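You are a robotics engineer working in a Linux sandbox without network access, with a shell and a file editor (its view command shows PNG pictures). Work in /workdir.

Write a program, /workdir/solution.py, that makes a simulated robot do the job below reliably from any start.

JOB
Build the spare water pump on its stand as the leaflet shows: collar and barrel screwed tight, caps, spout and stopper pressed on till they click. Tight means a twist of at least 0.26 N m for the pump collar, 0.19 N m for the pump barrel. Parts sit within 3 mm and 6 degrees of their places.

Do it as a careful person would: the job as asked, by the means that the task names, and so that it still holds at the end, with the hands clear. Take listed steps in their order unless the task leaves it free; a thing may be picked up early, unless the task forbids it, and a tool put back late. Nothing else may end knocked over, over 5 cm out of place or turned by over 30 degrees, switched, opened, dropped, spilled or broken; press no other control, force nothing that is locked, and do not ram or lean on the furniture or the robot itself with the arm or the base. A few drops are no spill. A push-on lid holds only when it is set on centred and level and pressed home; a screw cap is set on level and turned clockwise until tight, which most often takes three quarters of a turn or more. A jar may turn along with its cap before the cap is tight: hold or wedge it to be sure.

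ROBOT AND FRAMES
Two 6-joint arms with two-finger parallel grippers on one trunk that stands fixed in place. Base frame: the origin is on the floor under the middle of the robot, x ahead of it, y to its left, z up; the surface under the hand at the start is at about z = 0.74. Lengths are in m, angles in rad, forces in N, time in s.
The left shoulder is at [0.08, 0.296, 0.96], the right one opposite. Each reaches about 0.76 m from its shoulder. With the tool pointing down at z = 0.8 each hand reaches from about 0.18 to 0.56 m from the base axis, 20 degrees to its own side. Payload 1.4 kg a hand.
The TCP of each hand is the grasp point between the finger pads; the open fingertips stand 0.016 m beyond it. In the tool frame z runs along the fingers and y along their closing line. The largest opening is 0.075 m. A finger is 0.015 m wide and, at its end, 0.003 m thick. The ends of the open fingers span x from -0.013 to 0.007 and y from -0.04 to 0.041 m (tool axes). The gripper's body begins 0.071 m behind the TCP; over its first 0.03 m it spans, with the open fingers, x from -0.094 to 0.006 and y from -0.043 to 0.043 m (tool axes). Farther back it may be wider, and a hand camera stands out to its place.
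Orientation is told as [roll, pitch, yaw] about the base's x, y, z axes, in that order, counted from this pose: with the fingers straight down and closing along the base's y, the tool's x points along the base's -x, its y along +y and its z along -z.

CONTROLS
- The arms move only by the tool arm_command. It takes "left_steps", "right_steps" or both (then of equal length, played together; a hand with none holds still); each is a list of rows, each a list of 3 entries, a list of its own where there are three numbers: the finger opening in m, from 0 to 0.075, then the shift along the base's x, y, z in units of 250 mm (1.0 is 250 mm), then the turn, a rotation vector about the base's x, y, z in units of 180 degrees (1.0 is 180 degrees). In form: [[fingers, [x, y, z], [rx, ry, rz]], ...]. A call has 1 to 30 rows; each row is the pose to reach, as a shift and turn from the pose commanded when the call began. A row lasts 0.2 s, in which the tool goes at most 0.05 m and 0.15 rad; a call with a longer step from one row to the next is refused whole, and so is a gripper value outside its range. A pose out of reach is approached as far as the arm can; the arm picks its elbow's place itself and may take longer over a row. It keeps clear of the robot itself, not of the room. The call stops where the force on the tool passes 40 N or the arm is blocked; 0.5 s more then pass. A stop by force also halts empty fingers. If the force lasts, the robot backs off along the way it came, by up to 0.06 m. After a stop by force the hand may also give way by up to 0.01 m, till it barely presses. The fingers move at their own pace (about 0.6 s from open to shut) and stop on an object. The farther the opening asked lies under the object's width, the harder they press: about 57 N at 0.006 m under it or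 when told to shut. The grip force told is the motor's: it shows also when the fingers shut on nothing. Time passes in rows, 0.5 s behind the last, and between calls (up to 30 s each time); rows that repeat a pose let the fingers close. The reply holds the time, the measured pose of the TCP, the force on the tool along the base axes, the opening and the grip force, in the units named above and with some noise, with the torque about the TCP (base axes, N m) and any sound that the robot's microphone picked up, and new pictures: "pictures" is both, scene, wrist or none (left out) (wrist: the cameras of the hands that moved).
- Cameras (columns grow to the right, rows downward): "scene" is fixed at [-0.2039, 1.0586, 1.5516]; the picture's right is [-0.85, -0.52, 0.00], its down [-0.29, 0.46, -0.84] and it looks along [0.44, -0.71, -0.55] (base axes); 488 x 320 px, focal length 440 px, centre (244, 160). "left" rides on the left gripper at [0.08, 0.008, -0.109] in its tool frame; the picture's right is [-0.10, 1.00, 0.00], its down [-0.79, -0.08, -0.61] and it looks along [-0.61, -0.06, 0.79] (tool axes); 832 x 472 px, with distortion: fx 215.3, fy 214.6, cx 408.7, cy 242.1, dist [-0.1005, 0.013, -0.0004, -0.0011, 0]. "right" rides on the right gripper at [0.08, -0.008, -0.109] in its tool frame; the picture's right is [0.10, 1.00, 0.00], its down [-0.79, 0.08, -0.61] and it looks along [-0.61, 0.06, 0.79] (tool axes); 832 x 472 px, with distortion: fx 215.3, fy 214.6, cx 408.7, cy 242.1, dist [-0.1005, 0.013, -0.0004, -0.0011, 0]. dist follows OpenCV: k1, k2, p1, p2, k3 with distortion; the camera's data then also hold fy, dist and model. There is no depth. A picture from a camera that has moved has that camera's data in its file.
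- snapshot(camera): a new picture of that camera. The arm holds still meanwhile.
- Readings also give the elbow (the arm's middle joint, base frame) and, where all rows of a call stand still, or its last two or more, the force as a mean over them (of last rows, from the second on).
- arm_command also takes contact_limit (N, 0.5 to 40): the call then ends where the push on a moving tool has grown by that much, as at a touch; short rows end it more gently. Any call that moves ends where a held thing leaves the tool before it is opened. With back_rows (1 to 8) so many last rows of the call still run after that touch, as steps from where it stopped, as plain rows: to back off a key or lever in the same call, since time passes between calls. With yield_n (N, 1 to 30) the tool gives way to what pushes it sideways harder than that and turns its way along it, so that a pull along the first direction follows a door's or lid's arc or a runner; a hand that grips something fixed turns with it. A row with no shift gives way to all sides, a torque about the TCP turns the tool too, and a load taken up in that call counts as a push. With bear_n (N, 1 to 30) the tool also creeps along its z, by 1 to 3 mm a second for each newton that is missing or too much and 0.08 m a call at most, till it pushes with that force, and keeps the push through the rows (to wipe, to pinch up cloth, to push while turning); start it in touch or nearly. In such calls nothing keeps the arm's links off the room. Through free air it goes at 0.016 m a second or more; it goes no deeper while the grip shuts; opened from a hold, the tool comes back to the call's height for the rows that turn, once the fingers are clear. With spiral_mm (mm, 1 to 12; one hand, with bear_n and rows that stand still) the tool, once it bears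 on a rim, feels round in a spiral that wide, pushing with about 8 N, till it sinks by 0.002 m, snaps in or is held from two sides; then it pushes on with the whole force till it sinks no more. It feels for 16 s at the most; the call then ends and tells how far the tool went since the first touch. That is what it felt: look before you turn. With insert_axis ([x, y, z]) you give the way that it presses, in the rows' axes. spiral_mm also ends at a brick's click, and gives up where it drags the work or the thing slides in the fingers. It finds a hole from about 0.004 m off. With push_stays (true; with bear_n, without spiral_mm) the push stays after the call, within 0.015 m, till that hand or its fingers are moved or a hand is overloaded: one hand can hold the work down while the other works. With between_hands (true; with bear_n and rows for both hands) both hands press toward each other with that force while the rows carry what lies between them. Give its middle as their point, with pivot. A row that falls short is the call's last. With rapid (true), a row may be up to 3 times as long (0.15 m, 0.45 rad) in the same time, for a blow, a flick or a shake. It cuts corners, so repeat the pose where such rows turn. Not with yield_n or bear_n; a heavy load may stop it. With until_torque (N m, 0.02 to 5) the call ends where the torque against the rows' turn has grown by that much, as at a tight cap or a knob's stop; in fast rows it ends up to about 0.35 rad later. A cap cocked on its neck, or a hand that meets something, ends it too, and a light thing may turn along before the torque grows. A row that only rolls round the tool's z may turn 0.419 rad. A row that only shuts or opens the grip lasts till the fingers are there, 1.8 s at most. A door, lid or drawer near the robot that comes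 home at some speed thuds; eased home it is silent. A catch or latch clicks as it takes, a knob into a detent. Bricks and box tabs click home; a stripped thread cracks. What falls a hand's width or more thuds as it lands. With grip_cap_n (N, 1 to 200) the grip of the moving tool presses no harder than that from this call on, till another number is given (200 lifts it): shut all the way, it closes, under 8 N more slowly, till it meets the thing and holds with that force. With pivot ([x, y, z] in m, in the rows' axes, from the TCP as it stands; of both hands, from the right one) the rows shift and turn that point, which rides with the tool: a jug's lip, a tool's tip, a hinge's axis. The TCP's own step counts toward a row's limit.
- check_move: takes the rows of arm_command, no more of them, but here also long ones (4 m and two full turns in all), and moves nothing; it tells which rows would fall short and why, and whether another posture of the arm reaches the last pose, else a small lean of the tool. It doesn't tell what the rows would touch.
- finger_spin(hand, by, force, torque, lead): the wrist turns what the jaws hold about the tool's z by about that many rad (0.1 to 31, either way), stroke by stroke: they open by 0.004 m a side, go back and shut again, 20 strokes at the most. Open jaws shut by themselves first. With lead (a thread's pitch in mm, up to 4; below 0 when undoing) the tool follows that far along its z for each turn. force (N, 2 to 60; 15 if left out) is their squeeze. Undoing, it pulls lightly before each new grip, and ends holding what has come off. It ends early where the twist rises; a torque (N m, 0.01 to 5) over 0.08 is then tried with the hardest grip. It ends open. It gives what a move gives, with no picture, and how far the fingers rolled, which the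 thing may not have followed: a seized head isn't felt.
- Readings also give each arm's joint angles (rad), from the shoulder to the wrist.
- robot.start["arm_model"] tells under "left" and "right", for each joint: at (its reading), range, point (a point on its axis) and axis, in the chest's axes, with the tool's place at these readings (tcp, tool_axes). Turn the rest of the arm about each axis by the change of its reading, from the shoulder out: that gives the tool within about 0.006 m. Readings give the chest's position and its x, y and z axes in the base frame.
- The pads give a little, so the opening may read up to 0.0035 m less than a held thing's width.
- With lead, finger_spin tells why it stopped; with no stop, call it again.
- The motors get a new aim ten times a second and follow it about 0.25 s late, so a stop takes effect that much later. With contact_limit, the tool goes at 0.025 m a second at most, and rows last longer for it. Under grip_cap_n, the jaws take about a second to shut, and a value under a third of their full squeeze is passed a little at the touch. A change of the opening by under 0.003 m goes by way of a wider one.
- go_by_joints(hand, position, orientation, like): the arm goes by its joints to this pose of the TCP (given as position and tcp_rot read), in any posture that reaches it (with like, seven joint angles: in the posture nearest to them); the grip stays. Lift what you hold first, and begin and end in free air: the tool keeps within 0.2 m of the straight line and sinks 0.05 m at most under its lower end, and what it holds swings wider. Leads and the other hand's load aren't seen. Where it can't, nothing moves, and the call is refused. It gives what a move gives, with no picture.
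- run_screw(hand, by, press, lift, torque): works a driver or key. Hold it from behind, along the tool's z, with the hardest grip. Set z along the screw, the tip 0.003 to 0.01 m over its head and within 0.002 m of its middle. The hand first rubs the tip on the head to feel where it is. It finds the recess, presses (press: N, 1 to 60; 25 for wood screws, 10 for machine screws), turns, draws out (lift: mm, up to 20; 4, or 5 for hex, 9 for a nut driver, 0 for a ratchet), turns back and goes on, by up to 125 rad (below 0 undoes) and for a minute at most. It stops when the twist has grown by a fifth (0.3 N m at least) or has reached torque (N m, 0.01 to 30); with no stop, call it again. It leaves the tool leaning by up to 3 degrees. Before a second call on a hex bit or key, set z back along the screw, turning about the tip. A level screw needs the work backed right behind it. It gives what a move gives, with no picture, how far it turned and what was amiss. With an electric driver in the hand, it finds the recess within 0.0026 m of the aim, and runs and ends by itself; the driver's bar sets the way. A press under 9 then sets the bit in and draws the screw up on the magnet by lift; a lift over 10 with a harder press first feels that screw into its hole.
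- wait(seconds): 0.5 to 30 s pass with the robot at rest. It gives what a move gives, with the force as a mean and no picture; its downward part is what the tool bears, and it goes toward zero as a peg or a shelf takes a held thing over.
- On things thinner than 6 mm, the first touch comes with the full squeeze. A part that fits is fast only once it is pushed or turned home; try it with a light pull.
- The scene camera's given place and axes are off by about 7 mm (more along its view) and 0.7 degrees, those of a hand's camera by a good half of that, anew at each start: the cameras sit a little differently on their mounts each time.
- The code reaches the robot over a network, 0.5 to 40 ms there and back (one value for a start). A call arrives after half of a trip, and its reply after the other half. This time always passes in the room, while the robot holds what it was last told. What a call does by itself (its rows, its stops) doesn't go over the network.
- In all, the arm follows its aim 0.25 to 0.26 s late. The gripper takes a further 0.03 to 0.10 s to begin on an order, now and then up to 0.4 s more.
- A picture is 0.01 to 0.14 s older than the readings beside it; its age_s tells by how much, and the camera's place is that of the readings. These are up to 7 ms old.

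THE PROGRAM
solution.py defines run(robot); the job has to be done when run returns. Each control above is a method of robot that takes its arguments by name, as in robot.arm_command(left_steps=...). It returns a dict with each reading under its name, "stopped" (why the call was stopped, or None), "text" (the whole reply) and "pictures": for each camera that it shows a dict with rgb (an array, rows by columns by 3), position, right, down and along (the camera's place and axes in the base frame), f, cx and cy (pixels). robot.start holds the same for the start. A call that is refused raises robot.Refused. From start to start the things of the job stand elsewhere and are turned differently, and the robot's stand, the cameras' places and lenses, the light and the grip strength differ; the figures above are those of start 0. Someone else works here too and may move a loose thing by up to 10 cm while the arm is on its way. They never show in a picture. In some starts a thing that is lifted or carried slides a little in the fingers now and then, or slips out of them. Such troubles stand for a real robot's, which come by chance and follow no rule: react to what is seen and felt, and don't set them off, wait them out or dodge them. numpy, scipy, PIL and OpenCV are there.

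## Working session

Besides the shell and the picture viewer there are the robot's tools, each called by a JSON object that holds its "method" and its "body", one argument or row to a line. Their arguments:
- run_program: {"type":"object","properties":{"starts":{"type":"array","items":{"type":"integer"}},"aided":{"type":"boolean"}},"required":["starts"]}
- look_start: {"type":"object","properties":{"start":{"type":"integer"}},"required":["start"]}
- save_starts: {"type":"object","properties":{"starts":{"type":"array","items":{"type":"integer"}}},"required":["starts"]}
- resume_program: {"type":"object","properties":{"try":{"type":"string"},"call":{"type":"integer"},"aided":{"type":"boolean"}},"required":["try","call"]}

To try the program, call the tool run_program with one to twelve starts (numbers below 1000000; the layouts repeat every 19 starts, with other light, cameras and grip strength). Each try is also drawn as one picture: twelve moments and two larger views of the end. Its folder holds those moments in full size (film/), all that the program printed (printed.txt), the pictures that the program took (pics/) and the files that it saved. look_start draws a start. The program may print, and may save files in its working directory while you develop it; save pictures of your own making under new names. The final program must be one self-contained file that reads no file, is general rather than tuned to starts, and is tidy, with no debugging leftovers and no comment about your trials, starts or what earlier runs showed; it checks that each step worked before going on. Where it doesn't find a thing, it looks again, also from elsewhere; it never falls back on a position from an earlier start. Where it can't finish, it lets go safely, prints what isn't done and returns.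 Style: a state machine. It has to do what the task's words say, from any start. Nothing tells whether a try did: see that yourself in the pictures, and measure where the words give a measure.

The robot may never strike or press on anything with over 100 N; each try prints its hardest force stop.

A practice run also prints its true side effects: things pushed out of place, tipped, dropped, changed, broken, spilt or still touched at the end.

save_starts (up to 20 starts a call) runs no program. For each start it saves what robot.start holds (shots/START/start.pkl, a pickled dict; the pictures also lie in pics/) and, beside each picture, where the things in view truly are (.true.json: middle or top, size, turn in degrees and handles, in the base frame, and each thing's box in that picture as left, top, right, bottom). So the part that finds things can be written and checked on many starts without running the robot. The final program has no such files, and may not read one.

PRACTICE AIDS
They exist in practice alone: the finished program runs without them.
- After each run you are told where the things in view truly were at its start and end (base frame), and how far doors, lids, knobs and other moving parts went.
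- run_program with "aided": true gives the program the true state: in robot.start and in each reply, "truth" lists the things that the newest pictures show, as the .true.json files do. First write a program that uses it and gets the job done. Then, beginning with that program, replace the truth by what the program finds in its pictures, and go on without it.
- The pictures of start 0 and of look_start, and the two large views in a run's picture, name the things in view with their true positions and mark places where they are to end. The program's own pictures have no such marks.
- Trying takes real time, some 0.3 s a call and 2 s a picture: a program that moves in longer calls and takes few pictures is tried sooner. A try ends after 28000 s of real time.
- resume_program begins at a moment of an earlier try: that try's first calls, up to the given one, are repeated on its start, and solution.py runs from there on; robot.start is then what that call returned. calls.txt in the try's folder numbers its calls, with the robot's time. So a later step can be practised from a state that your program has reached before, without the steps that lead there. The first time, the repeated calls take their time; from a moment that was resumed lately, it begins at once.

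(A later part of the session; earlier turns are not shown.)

```bash
cd /workdir; sed -n 305,335p src/30_vision.py; cat src/40_arm.py src/50_hand.py
```

```text
        best = np.unravel_index((score - 0.008 * distance).argmax(), score.shape)
        if score[best] > body.least and reach > 6:
            belief.observe(rates, shifts[best], 1.5)
        return score[best]

    def choose(self, body, places, others, margin, least=0.0):
        """Move the body to the one of some places in its parent's frame that shows clearly better than its own."""
        places, scores = [body.local] + places, []
        for body.local in places:
            outline = self.outline(body, others)
            scores.append(self.matches(outline, 10).max() if len(outline) > max(12, 0.2 * outline.total) else 0)
        body.local = places[np.argmax(scores) if scores[0] and max(scores) > max(least, scores[0] + margin) else 0]

    def evidence(self, body, others, reach):
        """What the edges near the body's outline say: information, pull, and the share that agrees."""
        outline = self.outline(body, others)
        if len(outline) < 8:
            return 0, 0, 0.0
        offset, strength = self.edges(outline, reach)
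        weight = np.minimum(strength / 15, 1) ** 2 / (1 + (offset / (0.3 * reach)) ** 2) ** 2 / max(0.5, reach - 4) ** 2
        middle = outline.points.mean(0)
        rates = adjoint(pose(t=-middle)) @ self.relative_rates(body)
        levers = np.column_stack([self.levers(outline.points, outline.normals) @ adjoint(pose(t=middle)),
                                  np.ones(len(outline))])
        information, pull = levers.T @ (levers * weight[:, None]), levers.T @ (weight * offset)
        # No outline is trusted beyond a slight shift, turn and swelling of all its edges.
        blur = body.blur * np.linalg.norm(middle - self.camera.place()) / self.focal[0]
        slack = np.array([blur] * 3 + [max(0.1 * DEG, blur / body.size)] * 3 + [body.blur]) ** 2
        damp = np.linalg.inv(np.eye(7) + information * slack)
        agreed = np.mean((np.abs(offset) < 1) & (strength > 4))
        return rates.T @ (damp @ information)[:6, :6] @ rates, rates.T @ (damp @ pull)[:6], agreed


# ---------------------------------------------------------------- arms

class Kinematics:
    """Closed-form kinematics of one arm. Joints: base, shoulder, elbow, wrist pitch, wrist yaw, roll."""

    UPPER, FORE, CRANK, WRIST, HAND, OFFSET = 0.264, 0.2523, 0.2402, 0.0741, 0.166, 0.044

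    def __init__(self, model, chest):
        self.sign = -model["axis"][0][2]
        self.base = np.array([*model["point"][0][:2], model["point"][1][2]]) + chest
        self.low, self.high = np.delete(np.array(model["range"]), 2, 0).T
        self.low[2] = self.CRANK + 0.3

    def plane(self, base_angle):
        a = -self.sign * base_angle
        out, side = np.array([np.cos(a), np.sin(a), 0]), np.array([-np.sin(a), np.cos(a), 0])
        return side, lambda lean: np.sin(lean) * out + np.cos(lean) * UP

    def chain(self, q):
        """A point on each joint's axis, the axes, and the pose of the tool."""
        side, way = self.plane(q[0])
        shoulder = self.base + 0.02 * way(np.pi / 2)
        elbow = shoulder + self.UPPER * way(q[1])
        wrist = elbow + self.FORE * way(q[1] + q[2] - self.CRANK)
        lean, yaw = q[1] + q[2] + q[3], self.sign * (q[4] - np.pi / 2)
        knuckle = wrist + self.WRIST * way(lean)
        z = way(lean) * np.cos(yaw) + side * np.sin(yaw)
        x = turn(-self.sign * q[5] * z) @ way(lean + np.pi / 2)
        tool = pose(np.column_stack([x, np.cross(z, x), z]), knuckle + self.HAND * z + self.OFFSET * x)
        axes = [-self.sign * UP, side, side, side, -self.sign * way(lean + np.pi / 2), -self.sign * z]
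        return np.array([self.base, shoulder, elbow, wrist, knuckle, knuckle]), np.array(axes), tool

    def forward(self, q):
        return self.chain(q)[2]

    def links(self, q, first):
        """Points along the arm from one joint to the last."""
        points = self.chain(q)[0][first:5]
        return np.vstack([np.linspace(a, b, 7) for a, b in zip(points, points[1:])])

    def joints(self, T):
        """Joint angles for a pose of the tool; beyond its reach the elbow bends the wrong way."""
        x, z = T[:3, 0], T[:3, 2]
        knuckle = T[:3, 3] - self.HAND * z - self.OFFSET * x - self.base
        base = -self.sign * heading(knuckle)
        side, way = self.plane(base)
        lean = np.arctan2(z @ way(np.pi / 2), z[2]) % (2 * np.pi)
        wrist = knuckle - self.WRIST * way(lean)
        out, up = wrist @ way(np.pi / 2) - 0.02, wrist[2]
        cosine = max((out ** 2 + up ** 2 - self.UPPER ** 2 - self.FORE ** 2) / (2 * self.UPPER * self.FORE), -1)
        bend = np.arccos(cosine) if cosine < 1 else 4 * (1 - cosine)
        shoulder = np.arctan2(out, up) - np.arctan2(self.FORE * np.sin(bend), self.UPPER + self.FORE * np.cos(bend))
        front = way(lean + np.pi / 2)
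        return np.array([base, shoulder, bend + self.CRANK, lean - shoulder - bend - self.CRANK,
                         np.pi / 2 + self.sign * np.arcsin(np.clip(z @ side, -1, 1)),
                         -self.sign * np.arctan2(x @ np.cross(z, front), x @ front)])

    def room(self, q):
        """How far the nearest joint is from its end; negative if it is past it."""
        return min((q - self.low).min(), (self.high - q).min())


class ArmError:
    """Where the tool truly is for given readings: a skewed mount, joint offsets and sag, all learned."""

    SIGMA = np.array([0.01] * 3 + [0.025] * 2 + [0.02, 0.025, 0.025, 0.05, 0.05, 0.04] + [0.001, 0.002, 0.005, 0.02])
    MASSES = (1.5, 1.0, 0.5, 0.9)

    def __init__(self, belief, kinematics):
        self.kinematics, self.values = kinematics, np.zeros(len(self.SIGMA))
        self.read = self.cached = None
        belief.add(self, self.SIGMA)

    def nudge(self, step):
        self.values, self.cached = self.values + step, None

    def note(self, read):
        self.read, self.cached = read, None

    def correct(self, read):
        """The true pose for a pose as read, and how it moves with each error."""
        points, axes, tool = self.kinematics.chain(self.kinematics.joints(read))
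        weights = [(points[1] + points[2]) / 2, (points[2] + points[3]) / 2, points[4], points[4] + 0.07 * tool[:3, 2]]
        sag = np.array([sum(-9.8 * mass * np.cross(at - points[j], UP) @ axes[j]
                            for mass, at in zip(self.MASSES[j - 1:], weights[j - 1:])) for j in (1, 2, 3, 4)])
        angles = self.values[3:11] + np.r_[0, 0, 0, sag * self.values[11:], 0]
        motion, twists = pose(t=self.values[:3]), []
        for point, axis, angle in zip([points[0], points[0], *points], [*np.eye(3)[:2], *axes], angles):
            moved = motion[:3, :3] @ axis
            twists.append(np.r_[np.cross(carry(motion, point), moved), moved])
            motion = motion @ about(point, axis * angle)
        twists = np.array(twists).T
        return motion @ read, np.hstack([np.eye(6)[:, :3], twists, twists[:, 3:7] * sag])

    def reading_for(self, true, rounds=5):
        read = true
        for _ in range(rounds):
            read = read @ inverse(self.correct(read)[0]) @ true
        return read

    def pose(self):
        self.cached = self.cached or self.correct(self.read)
        return self.cached[0]

    def rates(self):
        self.pose()
        rates = np.zeros((6, len(self.belief.spread)))
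        rates[:, self.slot] = self.cached[1]
        return rates


class Setback(Exception):
    """A move or a step didn't go as planned."""


class Arm:
    """One arm: its frames in the belief, and its moves. Goals are true poses of the tool, aims are as read."""

    OPEN, NARROW = 0.075, 0.03
    SHAKE = np.array([0.006, 0.02, -0.02, 0.018, 0.016, 0.012])

    def __init__(self, cell, side):
        start = cell.robot.start
        self.cell, self.side, self.opening, self.held, self.pinch = cell, side, self.OPEN, None, None
        self.kinematics = Kinematics(start["arm_model"][side], start["chest position"])
        self.error = ArmError(cell.belief, self.kinematics)
        self.tool, self.read = Frame(cell.belief, self.error), np.eye(4)
        self.fingers = Body(cell.belief, "fingers", finger_solids(self.OPEN), DARK, self.tool)
        self.hand = Body(cell.belief, "hand", hand_solids(self.OPEN), DARK, self.tool)
        self.note(start)
        self.aim, self.lag = self.read, np.zeros(6)
        outward = np.sign(self.kinematics.base[1]) * 35 * DEG
        self.home = self.kinematics.joints(pose(hand_axes(outward, -0.3), self.kinematics.base * [1, 1, 0]
                                                + turn(outward * UP) @ [0.28, 0, 1.02]))
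        self.mount = inverse(self.read) @ camera_pose(start["pictures"][side])
        self.camera = Frame(cell.belief, self.tool, self.mount, doubt(3, 3, 0.35, 0.35))

    def note(self, reply):
        roll, pitch, yaw = reply[self.side + "_tcp_rot"]
        self.moved_to(pose(hand_axes(yaw, pitch, roll), reply[self.side + "_position"]))
        self.gap, self.force = reply[self.side + "_finger_gap"], np.array(reply[self.side + "_contact_force"])
        self.fingers.shape(finger_solids(round(self.gap, 4)))
        self.hand.shape(hand_solids(round(self.gap, 3)))

    def moved_to(self, read):
        change = inverse(self.read) @ read
        moved = np.linalg.norm(change[:3, 3]) / 0.1 + np.linalg.norm(rotvec(change[:3, :3])) / 0.5
        self.read = read
        self.error.note(read)
        if moved > 0.01:
            self.cell.belief.fade(self.tool, np.exp(-moved), doubt(0.6, 0.6, 0.1, 0.15))

    def pose(self):
        return self.tool.pose()

    def reading_for(self, goal):
        return self.error.reading_for(goal @ inverse(self.tool.local))

    def joints(self):
        return self.kinematics.joints(self.read)

    def joints_for(self, goal):
        return self.kinematics.joints(self.error.reading_for(goal, 1))

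    def ahead(self, read):
        """The aim at which the soft arm comes to rest at a reading."""
        return pose(turn(self.lag[3:]) @ read[:3, :3], read[:3, 3] + self.lag[:3])

    def aim_for(self, goal):
        return self.ahead(self.reading_for(goal))

    def call(self, aims, **options):
        """Send the arm through some aims. Tells why it ended short, if it did."""
        rows = [[min(self.opening, self.OPEN), list((T[:3, 3] - self.aim[:3, 3]) / 0.25),
                 list(rotvec(T[:3, :3] @ self.aim[:3, :3].T) / np.pi)] for T in aims]
        reply = self.cell.note(self.cell.robot.arm_command(**{self.side + "_steps": rows}, **options))
        stop = reply["stopped"] or ("out of reach" if "out of reach" in reply["text"] else None)
        self.aim = self.read if stop else aims[-1]
        if self.held and self.gap < STEPS[self.held.name].width - 6 * MM:
            part = self.held
            self.cell.lose(part)
            raise Setback(f"the {part.name} slipped out of the fingers")
        return stop

    @staticmethod
    def line(start, end, stride=0.048, twist=0.145):
        step, spin = end[:3, 3] - start[:3, 3], rotvec(end[:3, :3] @ start[:3, :3].T)
        count = int(max(np.linalg.norm(step) / stride, np.linalg.norm(spin) / twist)) + 1
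        return [pose(turn(spin * k / count) @ start[:3, :3], start[:3, 3] + step * k / count)
                for k in range(1, count + 1)]

    def follow(self, aims, **options):
        """Like call, for any number of aims at any distance."""
        aims = [T for a, b in zip([self.aim] + aims, aims) for T in self.line(a, b)]
        while aims:
            turned = np.cumsum([np.linalg.norm(rotvec(a[:3, :3].T @ b[:3, :3])) for a, b in zip([self.aim] + aims, aims)])
            count = min(30, int((turned < 3.1).sum()))
            stop, aims = self.call(aims[:count], **options), aims[count:]
            if stop:
                return stop
        return None

    def go(self, aims):
        stop = self.follow(aims)
        if stop:
            raise Setback(f"the {self.side} arm was stopped: {stop}")

    def straight(self, goal, stride=0.012):
        self.go(self.line(self.aim, self.aim_for(goal), stride))

    def move(self, way):
        """Shift the hand; where it can't rise straight, the whole arm leans back."""
        aim = pose(t=way) @ self.aim
        if self.kinematics.room(self.kinematics.joints(aim)) < 0:
            aim = self.kinematics.forward(self.kinematics.joints(self.aim) - [0, way[2] / 0.42, 0, 0, 0, 0])
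        if way.any():
            aims = self.line(self.aim, aim, 0.005)
            self.go(self.shaken(aims, [0.5] * len(aims)) + aims[-1:])

    def shaken(self, aims, strengths):
        """Aims with all joints rocking about them, so that friction can't hold the joints back."""
        rows = []
        for k, (aim, strength) in enumerate(zip(aims, strengths)):
            signs = np.array([(-1) ** ((k + 1) // 2)] + 5 * [(-1) ** (k // 2)])
            rows.append(self.kinematics.forward(self.kinematics.joints(aim) + strength * self.SHAKE * signs))
        return rows

    def settle(self, goal, within=0.6 * MM, tries=2):
        """Come to rest at a goal in free air, learning how far the arm stays behind its aim."""
        wanted = self.reading_for(goal)
        for _ in range(tries):
            aim = self.ahead(wanted)
            aims = self.line(self.aim, aim, 0.006)[:-1]
            self.go(self.shaken(aims + [aim] * 12, [0.7] * len(aims) + list(np.linspace(1.05, 0.15, 12))) + [aim])
            miss = np.r_[(wanted - self.read)[:3, 3], rotvec(wanted[:3, :3] @ self.read[:3, :3].T)]
            if miss[2] < -9 * MM or np.hypot(*miss[:2]) > 10 * MM:
                raise Setback(f"something is in the way of the {self.side} hand")
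            self.lag += miss * (0.4 + 0.5 * ramp(abs(miss) / ([MM] * 3 + [0.004] * 3), 1, 4))
            if np.linalg.norm(miss[:3] * [1, 1, 0.4]) < within:
                return

    def glide(self, goal, strength=0.75, rows=8):
        """Go a short way in touch with things, rocking slightly."""
        aims = self.line(self.aim, self.aim_for(goal), 0.002)
        aims += aims[-1:] * max(2, rows - len(aims))
        self.go(self.shaken(aims, [strength] * len(aims)) + aims[-1:])

    def rock(self, goal, radius):
        """Press lightly toward a goal while circling around it."""
        aim = self.aim_for(goal)
        aims = [pose(t=radius * turn(k * 15 * DEG * UP)[:, 0]) @ aim for k in range(24)] + [aim] * 4
        self.go(self.shaken(aims, [0.9] * len(aims)) + [aim])

    def relax(self):
        """Stop pressing on whatever the hand touches."""
        self.go(self.line(self.aim, self.ahead(self.read), 0.006))

    def grip(self, opening, **options):
        self.opening = opening
        self.call([self.aim] * 3, **options)

    def release(self, opening):
        """Open the fingers, but not against anything that stands beside them."""
        before = self.gap
        self.grip(opening)
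        if self.gap < min(opening, self.OPEN) - 3 * MM:
            self.grip((before + self.gap) / 2)

    def hold(self, part, point):
        """Note that the fingers have closed on a point of a part."""
        part.attach(self.tool)
        self.held, self.pinch = part, point
        self.centre(doubt(1 + abs(carry(part.local, point)[1]) / MM, 0.7, 2, 2))

    def centre(self, sigma):
        """The held part may have shifted by about sigma, but its axis is midway between the pads."""
        part, belief = self.held, self.cell.belief
        belief.loosen(part, sigma)
        points, across = self.pinch - np.outer([0, 0.02], UP), part.local[1, :3]
        rates = np.zeros((2, len(belief.spread)))
        rates[:, part.slot] = np.hstack([[across] * 2, np.cross(points, across)])
        belief.observe(rates, -carry(part.local, points)[:, 1], np.array([0.3, 0.6]) * MM)

    def look(self):
        return self.view(self.cell.note(self.cell.robot.snapshot(camera=self.side)))

    def view(self, reply):
        picture = reply["pictures"][self.side]
        self.moved_to(camera_pose(picture) @ inverse(self.mount))
        return View(picture, self.camera)


class Cell:
    """The two arms and all that is known about the bench."""

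    def __init__(self, robot):
        self.robot, self.belief, self.clicks = robot, Belief(), 0
        self.arms = [Arm(self, side) for side in ("left", "right")]
        self.board = Body(self.belief, "board", BOARD, DARK, blur=0.25)
        self.holders = Body(self.belief, "holders", HOLDERS, LIGHT, self.board, blur=0.4)
        self.leaflet = Body(self.belief, "leaflet", LEAFLET, LIGHT, self.board, blur=2)
        self.parts = {name: Part(self.belief, name, self.board) for name in STEPS}
        self.stand, self.readings = self.parts["stand"], {}
        self.note(robot.start)

    def note(self, reply):
        self.clicks += "snap" in reply["text"]
        if "left_position" in reply or "right_position" in reply:
            self.readings = {**self.readings, **reply, "pictures": None, "text": ""}
            for arm in self.arms:
                arm.note(self.readings)
        return reply

    def other(self, arm):
        return self.arms[arm is self.arms[0]]

    def loose(self):
        return [part for part in self.parts.values() if part.known and part.parent is self.board]

    def pump(self):
        """The stand and what is on it."""
        return [part for part in self.parts.values() if self.stand.known and self.stand in (part, part.parent)]

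    def things(self):
        return [body for body in (self.leaflet, self.holders, *self.parts.values())
                if body.known and (self.stand.known or body.parent is not self.stand)]

    def hands(self):
        return [body for arm in self.arms for body in (arm.fingers, arm.hand)]

    def floor(self, points, part=None):
        """The height of what lies under points, all in the board's frame: table, board or the stand's plate."""
        heights = np.where((abs(points[..., :2]) < BOARD_SIZE).all(-1), 0, TABLE - BOARD_TOP)
        if self.stand.known and part is not self.stand:
            local = carry(inverse(self.stand.pose()) @ self.board.pose(), points)
            heights[(abs(local[..., :2]) < PLATE[:2]).all(-1)] = PLATE[2]
        return heights

    def seat(self, part):
        """Where a part belongs: upright on the stand, over the part that takes it."""
        step = STEPS[part.name]
        host = self.parts[step.host]
        host = host.local if host.parent is self.stand else np.eye(4) if host is self.stand else (
            inverse(self.stand.pose()) @ self.seat(host))
        place = pose(turn(heading(host[:, 0]) * UP), host[:3, 3]) @ SOCKETS.get(part.name, np.eye(4))
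        return self.stand.pose() @ lifted(place, step.seat - place[2, 3])

    def lose(self, part):
        """Forget where a part is; its frame keeps the place where it was last."""
        part.attach(self.board)
        part.known = False
        for arm in self.arms:
            arm.held = None if arm.held is part else arm.held

    def sighting(self, view):
        colours = hues(view, self.board, self.hands() + self.pump())
        return [Sighting(view, self.board, self.hands(), colours)] if colours else []

    def study(self, arm, view, focus=(), count=6):
        """Fit the fingers, the bodies in focus and the largest others. Tells how well each shows, if at all."""
        blockers, eye = self.things() + self.hands(), view.camera.place()
        others = sorted((body for body in self.things() if body not in (*focus, self.leaflet)
                         and view.covers(carry(body.pose(), body.middle))),
                        key=lambda body: np.linalg.norm(body.place() - eye) / min(body.size, 0.05))
        shown = {}
        for body in (arm.fingers, *others[:2], *focus, *others[2:]):
            if body in focus or len(shown) <= count:
                score = view.locate(body, blockers)
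                shown.update({} if score is None else {body: score})
        view.fit([body for body, score in shown.items() if score > body.least], blockers)
        return shown

    def see(self, arm, focus=(), view=None):
        """Take a picture and learn from it. Loose parts that aren't where they were are looked for nearby."""
        view = view or arm.look()
        shown = self.study(arm, view, focus)
        for part in self.loose():
            family = [body for body in (self.pump() if part is self.stand else [part]) if body in shown]
            if family and all(shown[body] < body.least for body in family) and (
                    set(family) & set(focus) or view.clear(part, self.things() + self.hands())):
                self.lose(part)
                Finder(self, self.sighting(view)).search([part], part.local[:3, 3])
                print(f"The {part.name} was not at its place" + ("; found it again." if part.known else "."))
                if part.known:
                    shown.update(self.study(arm, view, [part], 0))
        return shown

    def inspect(self, arm, focus=()):
        """See how a part sits in the fingers: it may have slid in them, or swung about the pads."""
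        part, view = arm.held, arm.look()
        self.study(arm, view, count=0)
        view.choose(part, [about(carry(part.local, arm.pinch), [0, angle * DEG, 0]) @ part.local
                           for angle in range(-26, 27, 4)], self.things() + self.hands(), 0.15, 0.55)
        outline = view.outline(part, self.things() + self.hands())
        arm.centre(doubt(1.5, 2.5, 2, 2) if len(outline) > 0.2 * outline.total else doubt(0.4, 1.5, 0.5, 0.5))
        return self.see(arm, [*focus, part], view)

    def find_spin(self, arm, part):
        """See a part that has been turned on the pump."""
        view = arm.look()
        if not part.round:
            view.choose(part, [part.local @ pose(turn(angle * DEG * UP)) for angle in range(-84, 85, 8)],
                        self.things() + self.hands(), 0.06)
        return self.see(arm, [part], view)

    def take_stock(self, shots):
        """Find everything from scratch in pictures that are kept with their arms and readings."""
        def replay():
            for arm, readings, reply in shots:
                self.note(readings)
                yield arm, arm.view(reply)
            self.note(now)

        now, sightings = self.readings, []
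        for arm, view in replay():
            self.study(arm, view)
            fit_board(view, self.board, self.hands())
            sightings += self.sighting(view)
        if not self.leaflet.known:
            self.leaflet.put(self.board, leaflet_guess(self.leaflet, sightings), doubt(12, 0.3, 0.1, 3))
        self.leaflet.known = self.holders.known = True
        Finder(self, sightings).search(self.parts.values())
        for arm in self.arms:
            self.belief.loosen(arm.error, 0.2 * ArmError.SIGMA)
            self.belief.loosen(arm.camera, doubt(0.5, 0.5, 0.1, 0.1))
        for arm, view in replay():
            self.study(arm, view, count=14)
            view.fit([self.leaflet], self.things() + self.hands(), (10, 7, 5, 4, 3, 2))
```

```bash
cd /workdir; cat src/60_plan.py
```

```text
# ---------------------------------------------------------------- keeping clear

def lifted(T, height):
    return shift(z=height) @ T


class Shape:
    """The hand at an opening, and what it holds, as convex pieces in the tool's frame."""

    def __init__(self, gap, held=None):
        blocks = finger_solids(gap) + hand_solids(gap)
        if held:
            blocks.append(Block(carry(held.local, np.vstack([solid.hull for solid in held.solids])) / MM))
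        planes = [np.unique(block.planes.round(6), axis=0) for block in blocks]
        self.planes = np.array([np.resize(piece, (max(map(len, planes)), 4)) for piece in planes])
        self.corners = np.vstack([block.hull for block in blocks])

    @staticmethod
    @functools.lru_cache(64)
    def empty(gap):
        return Shape(gap)

    def distances(self, points):
        return (self.planes[..., :3] @ points.T + self.planes[..., 3:]).max(1).min(0)


class Scene:
    """What one arm must keep clear of, as points. Each asks for some room and would like some more.

    The things in `close`, points in the base frame, are worked on and so may be come near."""

    TIGHT, WIDE, FAR = (0.3 * MM, 3 * MM), (3 * MM, 9 * MM), (12 * MM, 12 * MM)
    LINK, HIGHEST = 0.05, BOARD_TOP + 0.088
    PLATFORM = grid(np.arange(0.165, 0.05, -0.02), np.arange(-0.47, 0.48, 0.01), 0.858).reshape(-1, 3)
    FENCE = np.vstack([np.linspace((*a, z), (*b, z), count) for z in np.arange(0, 0.18, 0.02) for a, b, count in (
        ((-0.7, 0.42), (0.48, 0.42), 60), ((0.48, 0.42), (0.48, 0.2), 12), ((0.48, 0.2), (0.7, 0.2), 12))])
    RIM = BOARD[0].skin(3 * MM)[(abs(BOARD[0].skin(3 * MM)[:, :2]) > BOARD_SIZE - MM).any(1)]

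    def __init__(self, cell, arm, without=(), close=()):
        self.arm, board, other = arm, cell.board.pose(), cell.other(arm)
        self.to_board = inverse(board)
        clouds = [(points, self.TIGHT) for points in (*close, carry(board, self.RIM))]
        for body in cell.things():
            if body is cell.leaflet:
                clouds.append((carry(body.pose(), body.skin * [1.2, 1, 1]), (7 * MM, 9 * MM)))
            elif body not in without and body is not arm.held:
                clouds.append((carry(body.pose(), body.skin), self.WIDE))
        columns = [each.kinematics.base * [1, 1, 0] + z * UP for each in cell.arms for z in np.arange(0.86, 1.02, 0.03)]
        clouds += [(self.PLATFORM, self.FAR), (carry(board, self.FENCE), self.FAR),
                   (carry(other.pose(), hand_skin(round(other.gap, 2))), self.FAR),
                   (np.vstack([columns, other.kinematics.links(other.joints(), 1)]), (self.LINK + 0.01, 0.015))]
        self.points = np.vstack([points for points, _ in clouds])
        self.asked, self.liked = np.vstack([np.tile(room, (len(points), 1)) for points, room in clouds]).T
        self.tree = cKDTree(self.points)

    def room(self, tool, shape, joints, enough=1.0):
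        """The clearance of the arm: 0 is the least that will do and 1 is ample."""
        local, reach = carry(inverse(tool), self.points), self.asked + enough * self.liked
        near = (np.maximum(shape.corners.min(0) - local, local - shape.corners.max(0)).max(1) < reach).nonzero()[0]
        corners = carry(self.to_board @ tool, shape.corners)
        floor = np.where((abs(corners[:, :2]) < BOARD_SIZE).all(1), 0, TABLE - BOARD_TOP)
        gaps, nearest = self.tree.query(self.arm.kinematics.links(joints, 2), distance_upper_bound=0.16)
        nearest = nearest[gaps < 1]
        return min(((shape.distances(local[near]) - self.asked[near]) / self.liked[near]).min(initial=enough),
                   ((gaps[gaps < 1] - self.LINK - self.asked[nearest]) / self.liked[nearest]).min(initial=enough),
                   ((corners[:, 2] - floor).min() - self.TIGHT[0]) / self.TIGHT[1])


class Transit:
    """A way through free air, in straight stretches of the joints, above all that may stand on the bench."""

    def __init__(self, cell, arm):
        self.arm, self.scene = arm, Scene(cell, arm)
        self.shape = Shape(min(max(arm.gap, arm.opening), Arm.OPEN), arm.held)

    def probe(self, joints):
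        """Where the hand is at these joint angles, its clearance, and its height over loose parts."""
        tool = self.arm.error.correct(self.arm.kinematics.forward(joints))[0]
        lowest = carry(tool, self.shape.corners)[:, 2].min()
        return tool, np.array([self.scene.room(tool, self.shape, joints, 5), (lowest - Scene.HIGHEST) / 0.012])

    def length(self, a, b):
        tools = [self.arm.kinematics.forward(q) for q in np.linspace(a, b, 4)]
        return sum(self.apart(*pair) for pair in zip(tools, tools[1:]))

    @staticmethod
    def apart(A, B):
        return np.linalg.norm(A[:3, 3] - B[:3, 3]) + 0.08 * np.linalg.norm(A[:3, :3] - B[:3, :3])

    def stretch(self, a, b, ends, care):
        """Joint angles along a stretch, closer together near things; None if it comes too near."""
        length, done, path = self.length(a, b) + 1e-6, 0, []
        while True:
            tool, room = self.probe(a + (b - a) * done)
            wanted = np.min([spare - 0.25 + care * self.apart(tool, end) * np.array([25, 40]) for end, spare in ends], 0)
            if (room < np.minimum(wanted, [1.5 * care, 1])).any():
                return None
            path.append(a + (b - a) * done)
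            if done == 1:
                return path[1:]
            done = min(1, done + np.interp(room[0], (0, 5), (0.007, 0.04)) / length)

    def stops(self, joints, tool):
        """Postures that lead away from an end: raised, leant back, drawn in, and moved aside."""
        home = self.arm.home
        return ([self.arm.joints_for(lifted(tool, height)) for height in (0.04, 0.09)]
                + [joints - [0, lean, 0, 0, 0, 0] for lean in (0.12, 0.3)]
                + [np.r_[joints[0], home[1:5], joints[5]], np.r_[joints[0], (joints + home)[1:5] / 2, joints[5]]]
                + [self.arm.joints_for(shift(*aside, 0.02) @ tool) for aside in 0.04 * np.vstack([np.eye(2), -np.eye(2)])])

    def path(self, goal, cares=(1, 0.4, 0.1)):
        """The shortest chain of clear stretches, tried with less and less care; None if there is none."""
        nodes = [self.arm.joints(), self.arm.joints_for(goal)]
        ends = [self.probe(joints) for joints in nodes]
        nodes += [stop for joints, (tool, _) in zip(nodes, ends) for stop in self.stops(joints, tool)
                  if self.arm.kinematics.room(stop) > 0.03] + [self.arm.home]
        for care in cares:
            queue, paths = [(0, 0, 0, 0)], {}
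            while queue and 1 not in paths:
                _, cost, node, parent = heapq.heappop(queue)
                stretch = None if node in paths else self.stretch(nodes[parent], nodes[node], ends, care) if node else []
                if stretch is not None:
                    paths[node] = paths.get(parent, []) + stretch
                    for onward in set(range(len(nodes))) - set(paths):
                        total = cost + self.length(nodes[node], nodes[onward]) + 0.03
                        heapq.heappush(queue, (total + self.length(nodes[onward], nodes[1]), total, onward, node))
            if 1 in paths:
                return paths[1]
        return None

    def go(self, path):
        aims = [self.arm.ahead(self.arm.kinematics.forward(joints)) for joints in path]
        self.arm.go(aims + aims[-1:])


# ---------------------------------------------------------------- planning

SPINS = [pose(turn(k * 15 * DEG * UP)) for k in range(24)]
Hold = namedtuple("Hold", "cost tool")


@functools.lru_cache(None)
def holds(part):
    """Ways to hold a part: poses of the tool in its frame. For a round part one direction stands for all."""
    step, found = STEPS[part.name], []
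    points = [step.grip * UP] + [SPOUT_BEND] * (part.name == "spout")
    for point, pitch in itertools.product(points, (0, 12, 24, 36, 44, 52, 65, 80, -15, -50, -65)):
        for spin in SPINS[:1] if part.round else SPINS:
            tool = pose(t=point) @ spin @ pose(hand_axes(0, -pitch * DEG)) @ shift(z=-PAD - 2.5 * MM * (abs(pitch) > 45))
            skins = [carry(inverse(lifted(tool, height)), part.skin) for height in (0, 0.01, 0.02, 0.03)]
            if (Shape.empty(step.width).distances(skins[0]).min() > -0.2 * MM
                    and Shape.empty(step.width + 0.012).distances(np.vstack(skins)).min() > 2.5 * MM):
                found.append(Hold(abs(pitch - 5) / 50 + 0.3 * (pitch < 0) + 0.5 * (point is SPOUT_BEND), tool))
    return found


class Stance(namedtuple("Stance", "cost arm hold site spin opening")):
    """How an arm takes or leaves a part at a site."""

    def target(self):
        return self.site.pose() @ self.spin

    def tool(self):
        return self.target() @ (inverse(self.arm.held.local) if self.arm.held else self.hold)

    def gate(self):
        """Where the move through free air ends."""
        return pose(t=self.site.way) @ self.tool()


def cost(option):
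    return option.cost


def strain(kinematics, joints):
    """The cost of a posture: infinite if it's out of reach, small with a straight wrist."""
    room = kinematics.room(joints)
    return np.inf if room < 0.03 else (1 - ramp(room, 0.03, 0.3)) ** 2 + 0.2 * (joints[4] - np.pi / 2) ** 2 + 0.05 * joints[5] ** 2


class Site:
    """A place where a part is taken or left, in any of some spins, which have their prices.

    `pose` tells where it is as now believed; the hand comes and goes along `way`."""

    OPENINGS = ((0.018, 0), (0.012, 0.15), (0.008, 0.4), (0.005, 1.0))

    def __init__(self, cell, part, pose, way, prices=None, close=None, seat=False, more=()):
        self.part, self.pose, self.way, self.seat, self.rated = part, pose, way, seat, {}
        self.prices = np.zeros(len(SPINS) if part.round else 1) if prices is None else prices
        without = [part] + (cell.pump() if close else [])
        self.scenes = {arm: Scene(cell, arm, without, [*(close or ()), *more]) for arm in cell.arms}

    def rate(self, arm, tool):
        """The cost of having the tool there, and the opening to come with."""
        tools = [tool, lifted(tool, self.way[2] / 2), pose(t=self.way) @ tool]
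        if arm.kinematics.room(arm.kinematics.joints(tool)) < -0.15:
            return np.inf, 0
        joints = np.linspace(arm.joints_for(tools[0]), arm.joints_for(tools[2]), 3)
        posture, options = max(strain(arm.kinematics, q) for q in joints[::2]), [(np.inf, 0)]
        for extra, price in self.OPENINGS:
            opening, room = min(Arm.OPEN, STEPS[self.part.name].width + extra), 1
            if posture + price >= min(options)[0]:
                break
            for T, q in zip(tools, joints):
                room = min(room, self.scenes[arm].room(T, Shape.empty(opening), q)) if room > 0 else room
            options.append((posture + price + 2 * (1 - room) ** 2 if room > 0 else np.inf, opening))
        return min(options)

    def rating(self, arm, tool):
        key = arm, np.rint(tool * 1e4).astype(int).tobytes()
        if key not in self.rated:
            self.rated[key] = self.rate(arm, tool)
        return self.rated[key]

    def stance(self, arm, hold):
        place, best = self.pose(), Stance(np.inf, arm, hold, self, None, 0)
        for spin, price in zip(SPINS, self.prices):
            if price < best.cost:
                rating, opening = self.rating(arm, place @ spin @ hold)
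                best = min(best, Stance(price + rating, arm, hold, self, spin, opening), key=cost)
        return best


Leg = namedtuple("Leg", "cost start end")
Stroke = namedtuple("Stroke", "cost stance sweep")


class Planner:
    """Chooses arms, holds, places to put things down, and places to look from."""

    RELAY, NEAR = 2.5, 0.405
    SPOTS = grid(np.arange(-0.39, 0.4, 0.015), np.arange(-0.3, 0.14, 0.015)).reshape(-1, 3)

    def __init__(self, cell):
        self.cell = cell

    def reaches(self, points):
        """How far points of the board are from each arm's base."""
        points = carry(self.cell.board.pose(), points)
        return np.stack([np.linalg.norm((points - arm.kinematics.base)[..., :2], axis=-1) for arm in self.cell.arms])

    def pump_skin(self, without):
        return [carry(part.pose(), part.skin) for part in self.cell.pump() if part is not without]

    def source(self, part, more=()):
        top = carry(part.pose(), part.skin)[:, 2].max() - carry(part.pose(), STEPS[part.name].grip * UP)[2]
        if part.parent is self.cell.stand:
            top = max(top, STEPS[part.name].mouth - part.local[2, 3] - 0.01)
        return Site(self.cell, part, part.pose, (top + 0.028) * UP,
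                    close=self.pump_skin(part) if part.parent is self.cell.stand else None, more=more)

    def seat(self, part, stand=None, collar=None, prices=None):
        """The part's place on the pump; given poses of the stand and the collar, on the pump as it will be."""
        cell, step = self.cell, STEPS[part.name]
        close, place = self.pump_skin(part), lambda: lifted(cell.seat(part), step.early)
        if stand is not None:
            future = stand @ collar
            close = [carry(lifted(future, STEPS[name].seat), cell.parts[name].skin) for name in ("collar", "barrel", "push cap")]
            place = lambda: lifted(future @ SOCKETS[part.name], step.seat - SOCKETS[part.name][2, 3])
        way = (step.mouth - step.seat - step.early + 0.022) * UP
        if part.name in SOCKETS:
            way = way + 0.012 * place()[:3, :3] @ unit(SOCKETS[part.name][:3, 3] * [1, 1, 0])
        return Site(cell, part, place, way, prices, close, seat=True)

    def spin_prices(self, stand):
        """What it will cost to fit the spout and the stopper, for each spin of the collar."""
        spout, stopper = (self.cell.parts[name] for name in SOCKETS)
        starts = self.starts(spout) if spout.known else self.anyhow(spout)
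        costs = np.repeat([self.direct(starts, [self.seat(spout, stand, spin)]).cost
                           + self.direct(self.anyhow(stopper), [self.seat(stopper, stand, spin)]).cost
                           for spin in SPINS[::2]], 2).clip(0, 20)
        costs = np.array([np.roll(costs, k) for k in (0, 1, -1)])
        return (costs.max(0) + costs.mean(0)) / 2

    def anyhow(self, part):
        return [Stance(hold.cost, arm, hold.tool, None, None, 0) for arm in self.cell.arms for hold in holds(part)]

    def starts(self, part, site=None):
        """The ways to take the part where it is, or at a site; if it's held, the way that it is held."""
        held = [Stance(0, arm, inverse(part.local), None, None, 0) for arm in self.cell.arms if arm.held is part]
        if held and not site:
            return held
        site = site or self.source(part)
        stances = [(site.stance(way.arm, way.hold), way.cost) for way in self.anyhow(part)]
        return [stance._replace(cost=stance.cost + price) for stance, price in stances if stance.cost < np.inf]

    @staticmethod
    def direct(starts, sites):
        """The cheapest way from any of the starts to any of the sites, without letting go."""
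        best = Leg(np.inf, None, None)
        for start in sorted(starts, key=cost):
            for site in sites if start.cost < best.cost else ():
                end = site.stance(start.arm, start.hold)
                best = min(best, Leg(start.cost + end.cost, start, end), key=cost)
        return best

    def spots(self, part, avoid=None, count=5):
        """Free places to stand a part on, well within reach of the arms and outside a polygon."""
        cell, size = self.cell, np.linalg.norm(part.skin[:, :2], axis=1).max()
        taken = np.vstack([carry(body.local, body.skin) for body in cell.loose() + [cell.holders] if body is not part])
        free = cKDTree(taken[:, :2]).query(self.SPOTS[:, :2])[0] - size
        floors = cell.floor(self.SPOTS[:, None] + (part.radius + 0.01) * Finder.RING)
        near, far = np.sort(self.reaches(self.SPOTS), axis=0)
        costs = (20 * np.maximum(far - 0.46, 0) + 3 * (1 - ramp(free, 0.012, 0.07)) ** 2 + 10 * np.maximum(0.3 - near, 0)
                 + 3 * ramp(np.linalg.norm(self.SPOTS - cell.stand.local[:3, 3], axis=1), 0.19, 0.11))
        costs[(free < 0.012) | (np.ptp(floors, axis=1) > 0) | (near > 0.5)
              | (carry(cell.board.pose(), self.SPOTS)[:, 0] < 0.235)] = np.inf
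        if avoid is not None:
            costs[outside(avoid, self.SPOTS) < size + 0.03] = np.inf
        places = []
        while len(places) < count and costs.min() < np.inf:
            places.append(pose(t=self.SPOTS[costs.argmin()] + floors[costs.argmin(), 0] * UP))
            costs[np.linalg.norm(self.SPOTS - places[-1][:3, 3], axis=1) < 0.07] = np.inf
        return places

    def spot(self, part, place, prices=None):
        return Site(self.cell, part, lambda: self.cell.board.pose() @ place, 0.035 * UP, prices)

    def route(self, part, prices=None):
        """The first leg of the part's way to its seat: straight there, or to where it is taken anew."""
        starts, seat = self.starts(part), self.seat(part, prices=prices)
        best = self.direct(starts, [seat])
        if best.cost < 2 * self.RELAY or part.name == "spout" or not starts:
            return best
        for place in self.spots(part):
            for spin in SPINS[:1] if part.round else SPINS[:12:3]:
                site = self.spot(part, place @ spin)
                leg = self.direct(starts, [site])
                if leg.cost + self.RELAY < best.cost:
                    onward = self.direct(self.starts(part, site), [seat])
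                    best = min(best, leg._replace(cost=leg.cost + self.RELAY + onward.cost), key=cost)
        return best

    def aside(self, part, avoid=None):
        """A leg that takes the part to any free place."""
        prices = np.zeros(len(SPINS))
        return self.direct(self.starts(part), [self.spot(part, place, prices) for place in self.spots(part, avoid, 8)])

    def hemmed(self, parts):
        """Those of the parts that will be hard to take once the ones before them are on the pump."""
        cell = self.cell
        for k, part in enumerate(parts):
            if k and part in cell.loose() and part.name != "spout" and np.hypot(*(part.place() - cell.stand.place())[:2]) < 0.25:
                grown = [carry(cell.seat(earlier) @ shift(*aside), earlier.skin[::3]) for earlier in parts[:k]
                         for aside in 5 * MM * np.vstack([np.eye(3), -np.eye(2, 3)])]
                if min(map(cost, self.starts(part, self.source(part, grown))), default=np.inf) > 2.5:
                    yield part

    def workable(self):
        """Whether an arm can screw on the stand where it is, and reach both sockets."""
        stand = self.cell.stand
        return self.reaches(stand.local[:3, 3]).min() < self.NEAR + 0.025 and self.spin_prices(stand.pose()).min() < 8

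    def lane(self, place):
        """The polygon that the stand's plate sweeps on its way to a place."""
        corners = self.cell.stand.solids[1].hull
        return ConvexHull(np.vstack([carry(T, corners) for T in (self.cell.stand.local, place)])[:, :2]).equations

    def berths(self):
        """Places for the stand within good reach, best first, with the parts that are in the way."""
        cell, stand, options = self.cell, self.cell.stand, []
        near, far = np.sort(self.reaches(self.SPOTS), axis=0)
        skins = {body: carry(body.local, body.skin[::5]) for body in cell.loose() + [cell.holders] if body is not stand}
        for point, reach in zip(self.SPOTS[(near < self.NEAR) & (near > 0.31)], far[(near < self.NEAR) & (near > 0.31)]):
            place = pose(stand.local[:3, :3], point)
            lane = self.lane(place)
            blockers = [body for body, skin in skins.items() if outside(lane, skin).min() < 0.012
                        or np.linalg.norm((skin - point)[:, :2], axis=1).min() < 0.075]
            if ((abs(carry(place, stand.solids[1].hull)[:, :2]) < BOARD_SIZE - 5 * MM).all()
                    and not {cell.holders, cell.parts["spout"]} & set(blockers)):
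                options.append((len(blockers) + 5 * np.linalg.norm(point - stand.local[:3, 3]) + 6 * reach, place, blockers))
        return [option[1:] for option in sorted(options, key=lambda option: option[0])]

    def shove(self, place):
        """A leg that slides the stand to a place without turning it."""
        stand = self.cell.stand
        return self.direct(self.starts(stand), [self.spot(stand, place)])

    @staticmethod
    def rise(part):
        """How far the open hand must rise before it turns back around a screwed part."""
        return 0.0 * UP if part.round else 0.034 * UP

    def stroke(self, part):
        """Where to grip a part from above so that it can be turned clockwise as far as possible."""
        def level():
            return self.cell.stand.pose() @ pose(turn(heading(part.local[:, 0]) * UP), part.local[:3, 3])

        site, turning = (Site(self.cell, part, level, way, close=self.pump_skin(part)) for way in (0.034 * UP, self.rise(part)))
        options = []
        for arm, hold, spin in itertools.product(self.cell.arms, holds(part), SPINS if part.round else SPINS[:1]):
            rating, opening = site.rating(arm, level() @ spin @ hold.tool) if hold.tool[2, 2] < -0.999 else (np.inf, 0)
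            steps = 0
            while steps < 12 and rating < np.inf > turning.rating(arm, level() @ spin @ SPINS[-steps - 1] @ hold.tool)[0]:
                steps += 1
            if steps > 2:
                options.append(Stroke(rating - steps + 20 * np.linalg.norm(arm.pose()[:3, 3] - part.place()),
                                      Stance(0, arm, hold.tool, site, spin, opening), steps * 15 * DEG))
        if not options:
            raise Setback(f"no arm can turn the {part.name}")
        return min(options, key=cost)

    def lookouts(self, arm, point, avoid):
        """Poses from which an arm sees a point well, across the other camera's line of sight; the best come first."""
        cell, other = self.cell, self.cell.other(arm)
        across, options = heading(other.camera.place() - point), []
        for bearing, distance, height, aside in itertools.product(
                np.arange(24) * 15 * DEG, (0.22, 0.27, 0.33), np.array([15, 28, 45]) * DEG, (0, -0.65, 0.65)):
            axes = hand_axes(bearing + np.pi + aside, height - 70 * DEG)
            eye = point + distance * turn(bearing * UP) @ [np.cos(height), 0, np.sin(height)]
            tool = pose(axes, eye - axes @ arm.mount[:3, 3])
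            joints = arm.kinematics.joints(tool)
            price = (strain(arm.kinematics, joints) + 0.6 * abs(joints - arm.home)[0] + 12 * distance + height
                     + 2.2 * np.cos(bearing - across) ** 2 + 0.3 * abs(aside))
            options += [Hold(price, tool)] if price < np.inf else []
        scene, shape, found = Scene(cell, arm, close=avoid), Shape.empty(Arm.NARROW), []
        around = point + 0.012 * np.vstack([np.eye(3), -np.eye(3)])
        blockers = [body for body in cell.things() + [other.fingers, other.hand] if body is not other.held]
        for price, tool in sorted(options, key=cost):
            joints, eye = arm.joints_for(tool), carry(tool, arm.mount[:3, 3])
            if (arm.kinematics.room(joints) > 0.05 and carry(tool, shape.corners)[:, 2].min() > Scene.HIGHEST + 0.02
                    and scene.room(tool, shape, joints, 2.5) >= 2.5):
                found.append(Hold(price + 6 * hidden(eye, around + 0.03 * unit(eye - point), blockers).mean(), tool))
            if len(found) > 8 and sorted(found, key=cost)[8].cost < price:
                break
        return [option.tool for option in sorted(found, key=cost)]


def outside(polygon, points):
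    """How far points lie outside a convex polygon, seen from above."""
    return (points[:, :2] @ polygon[:, :2].T + polygon[:, 2]).max(1)
```

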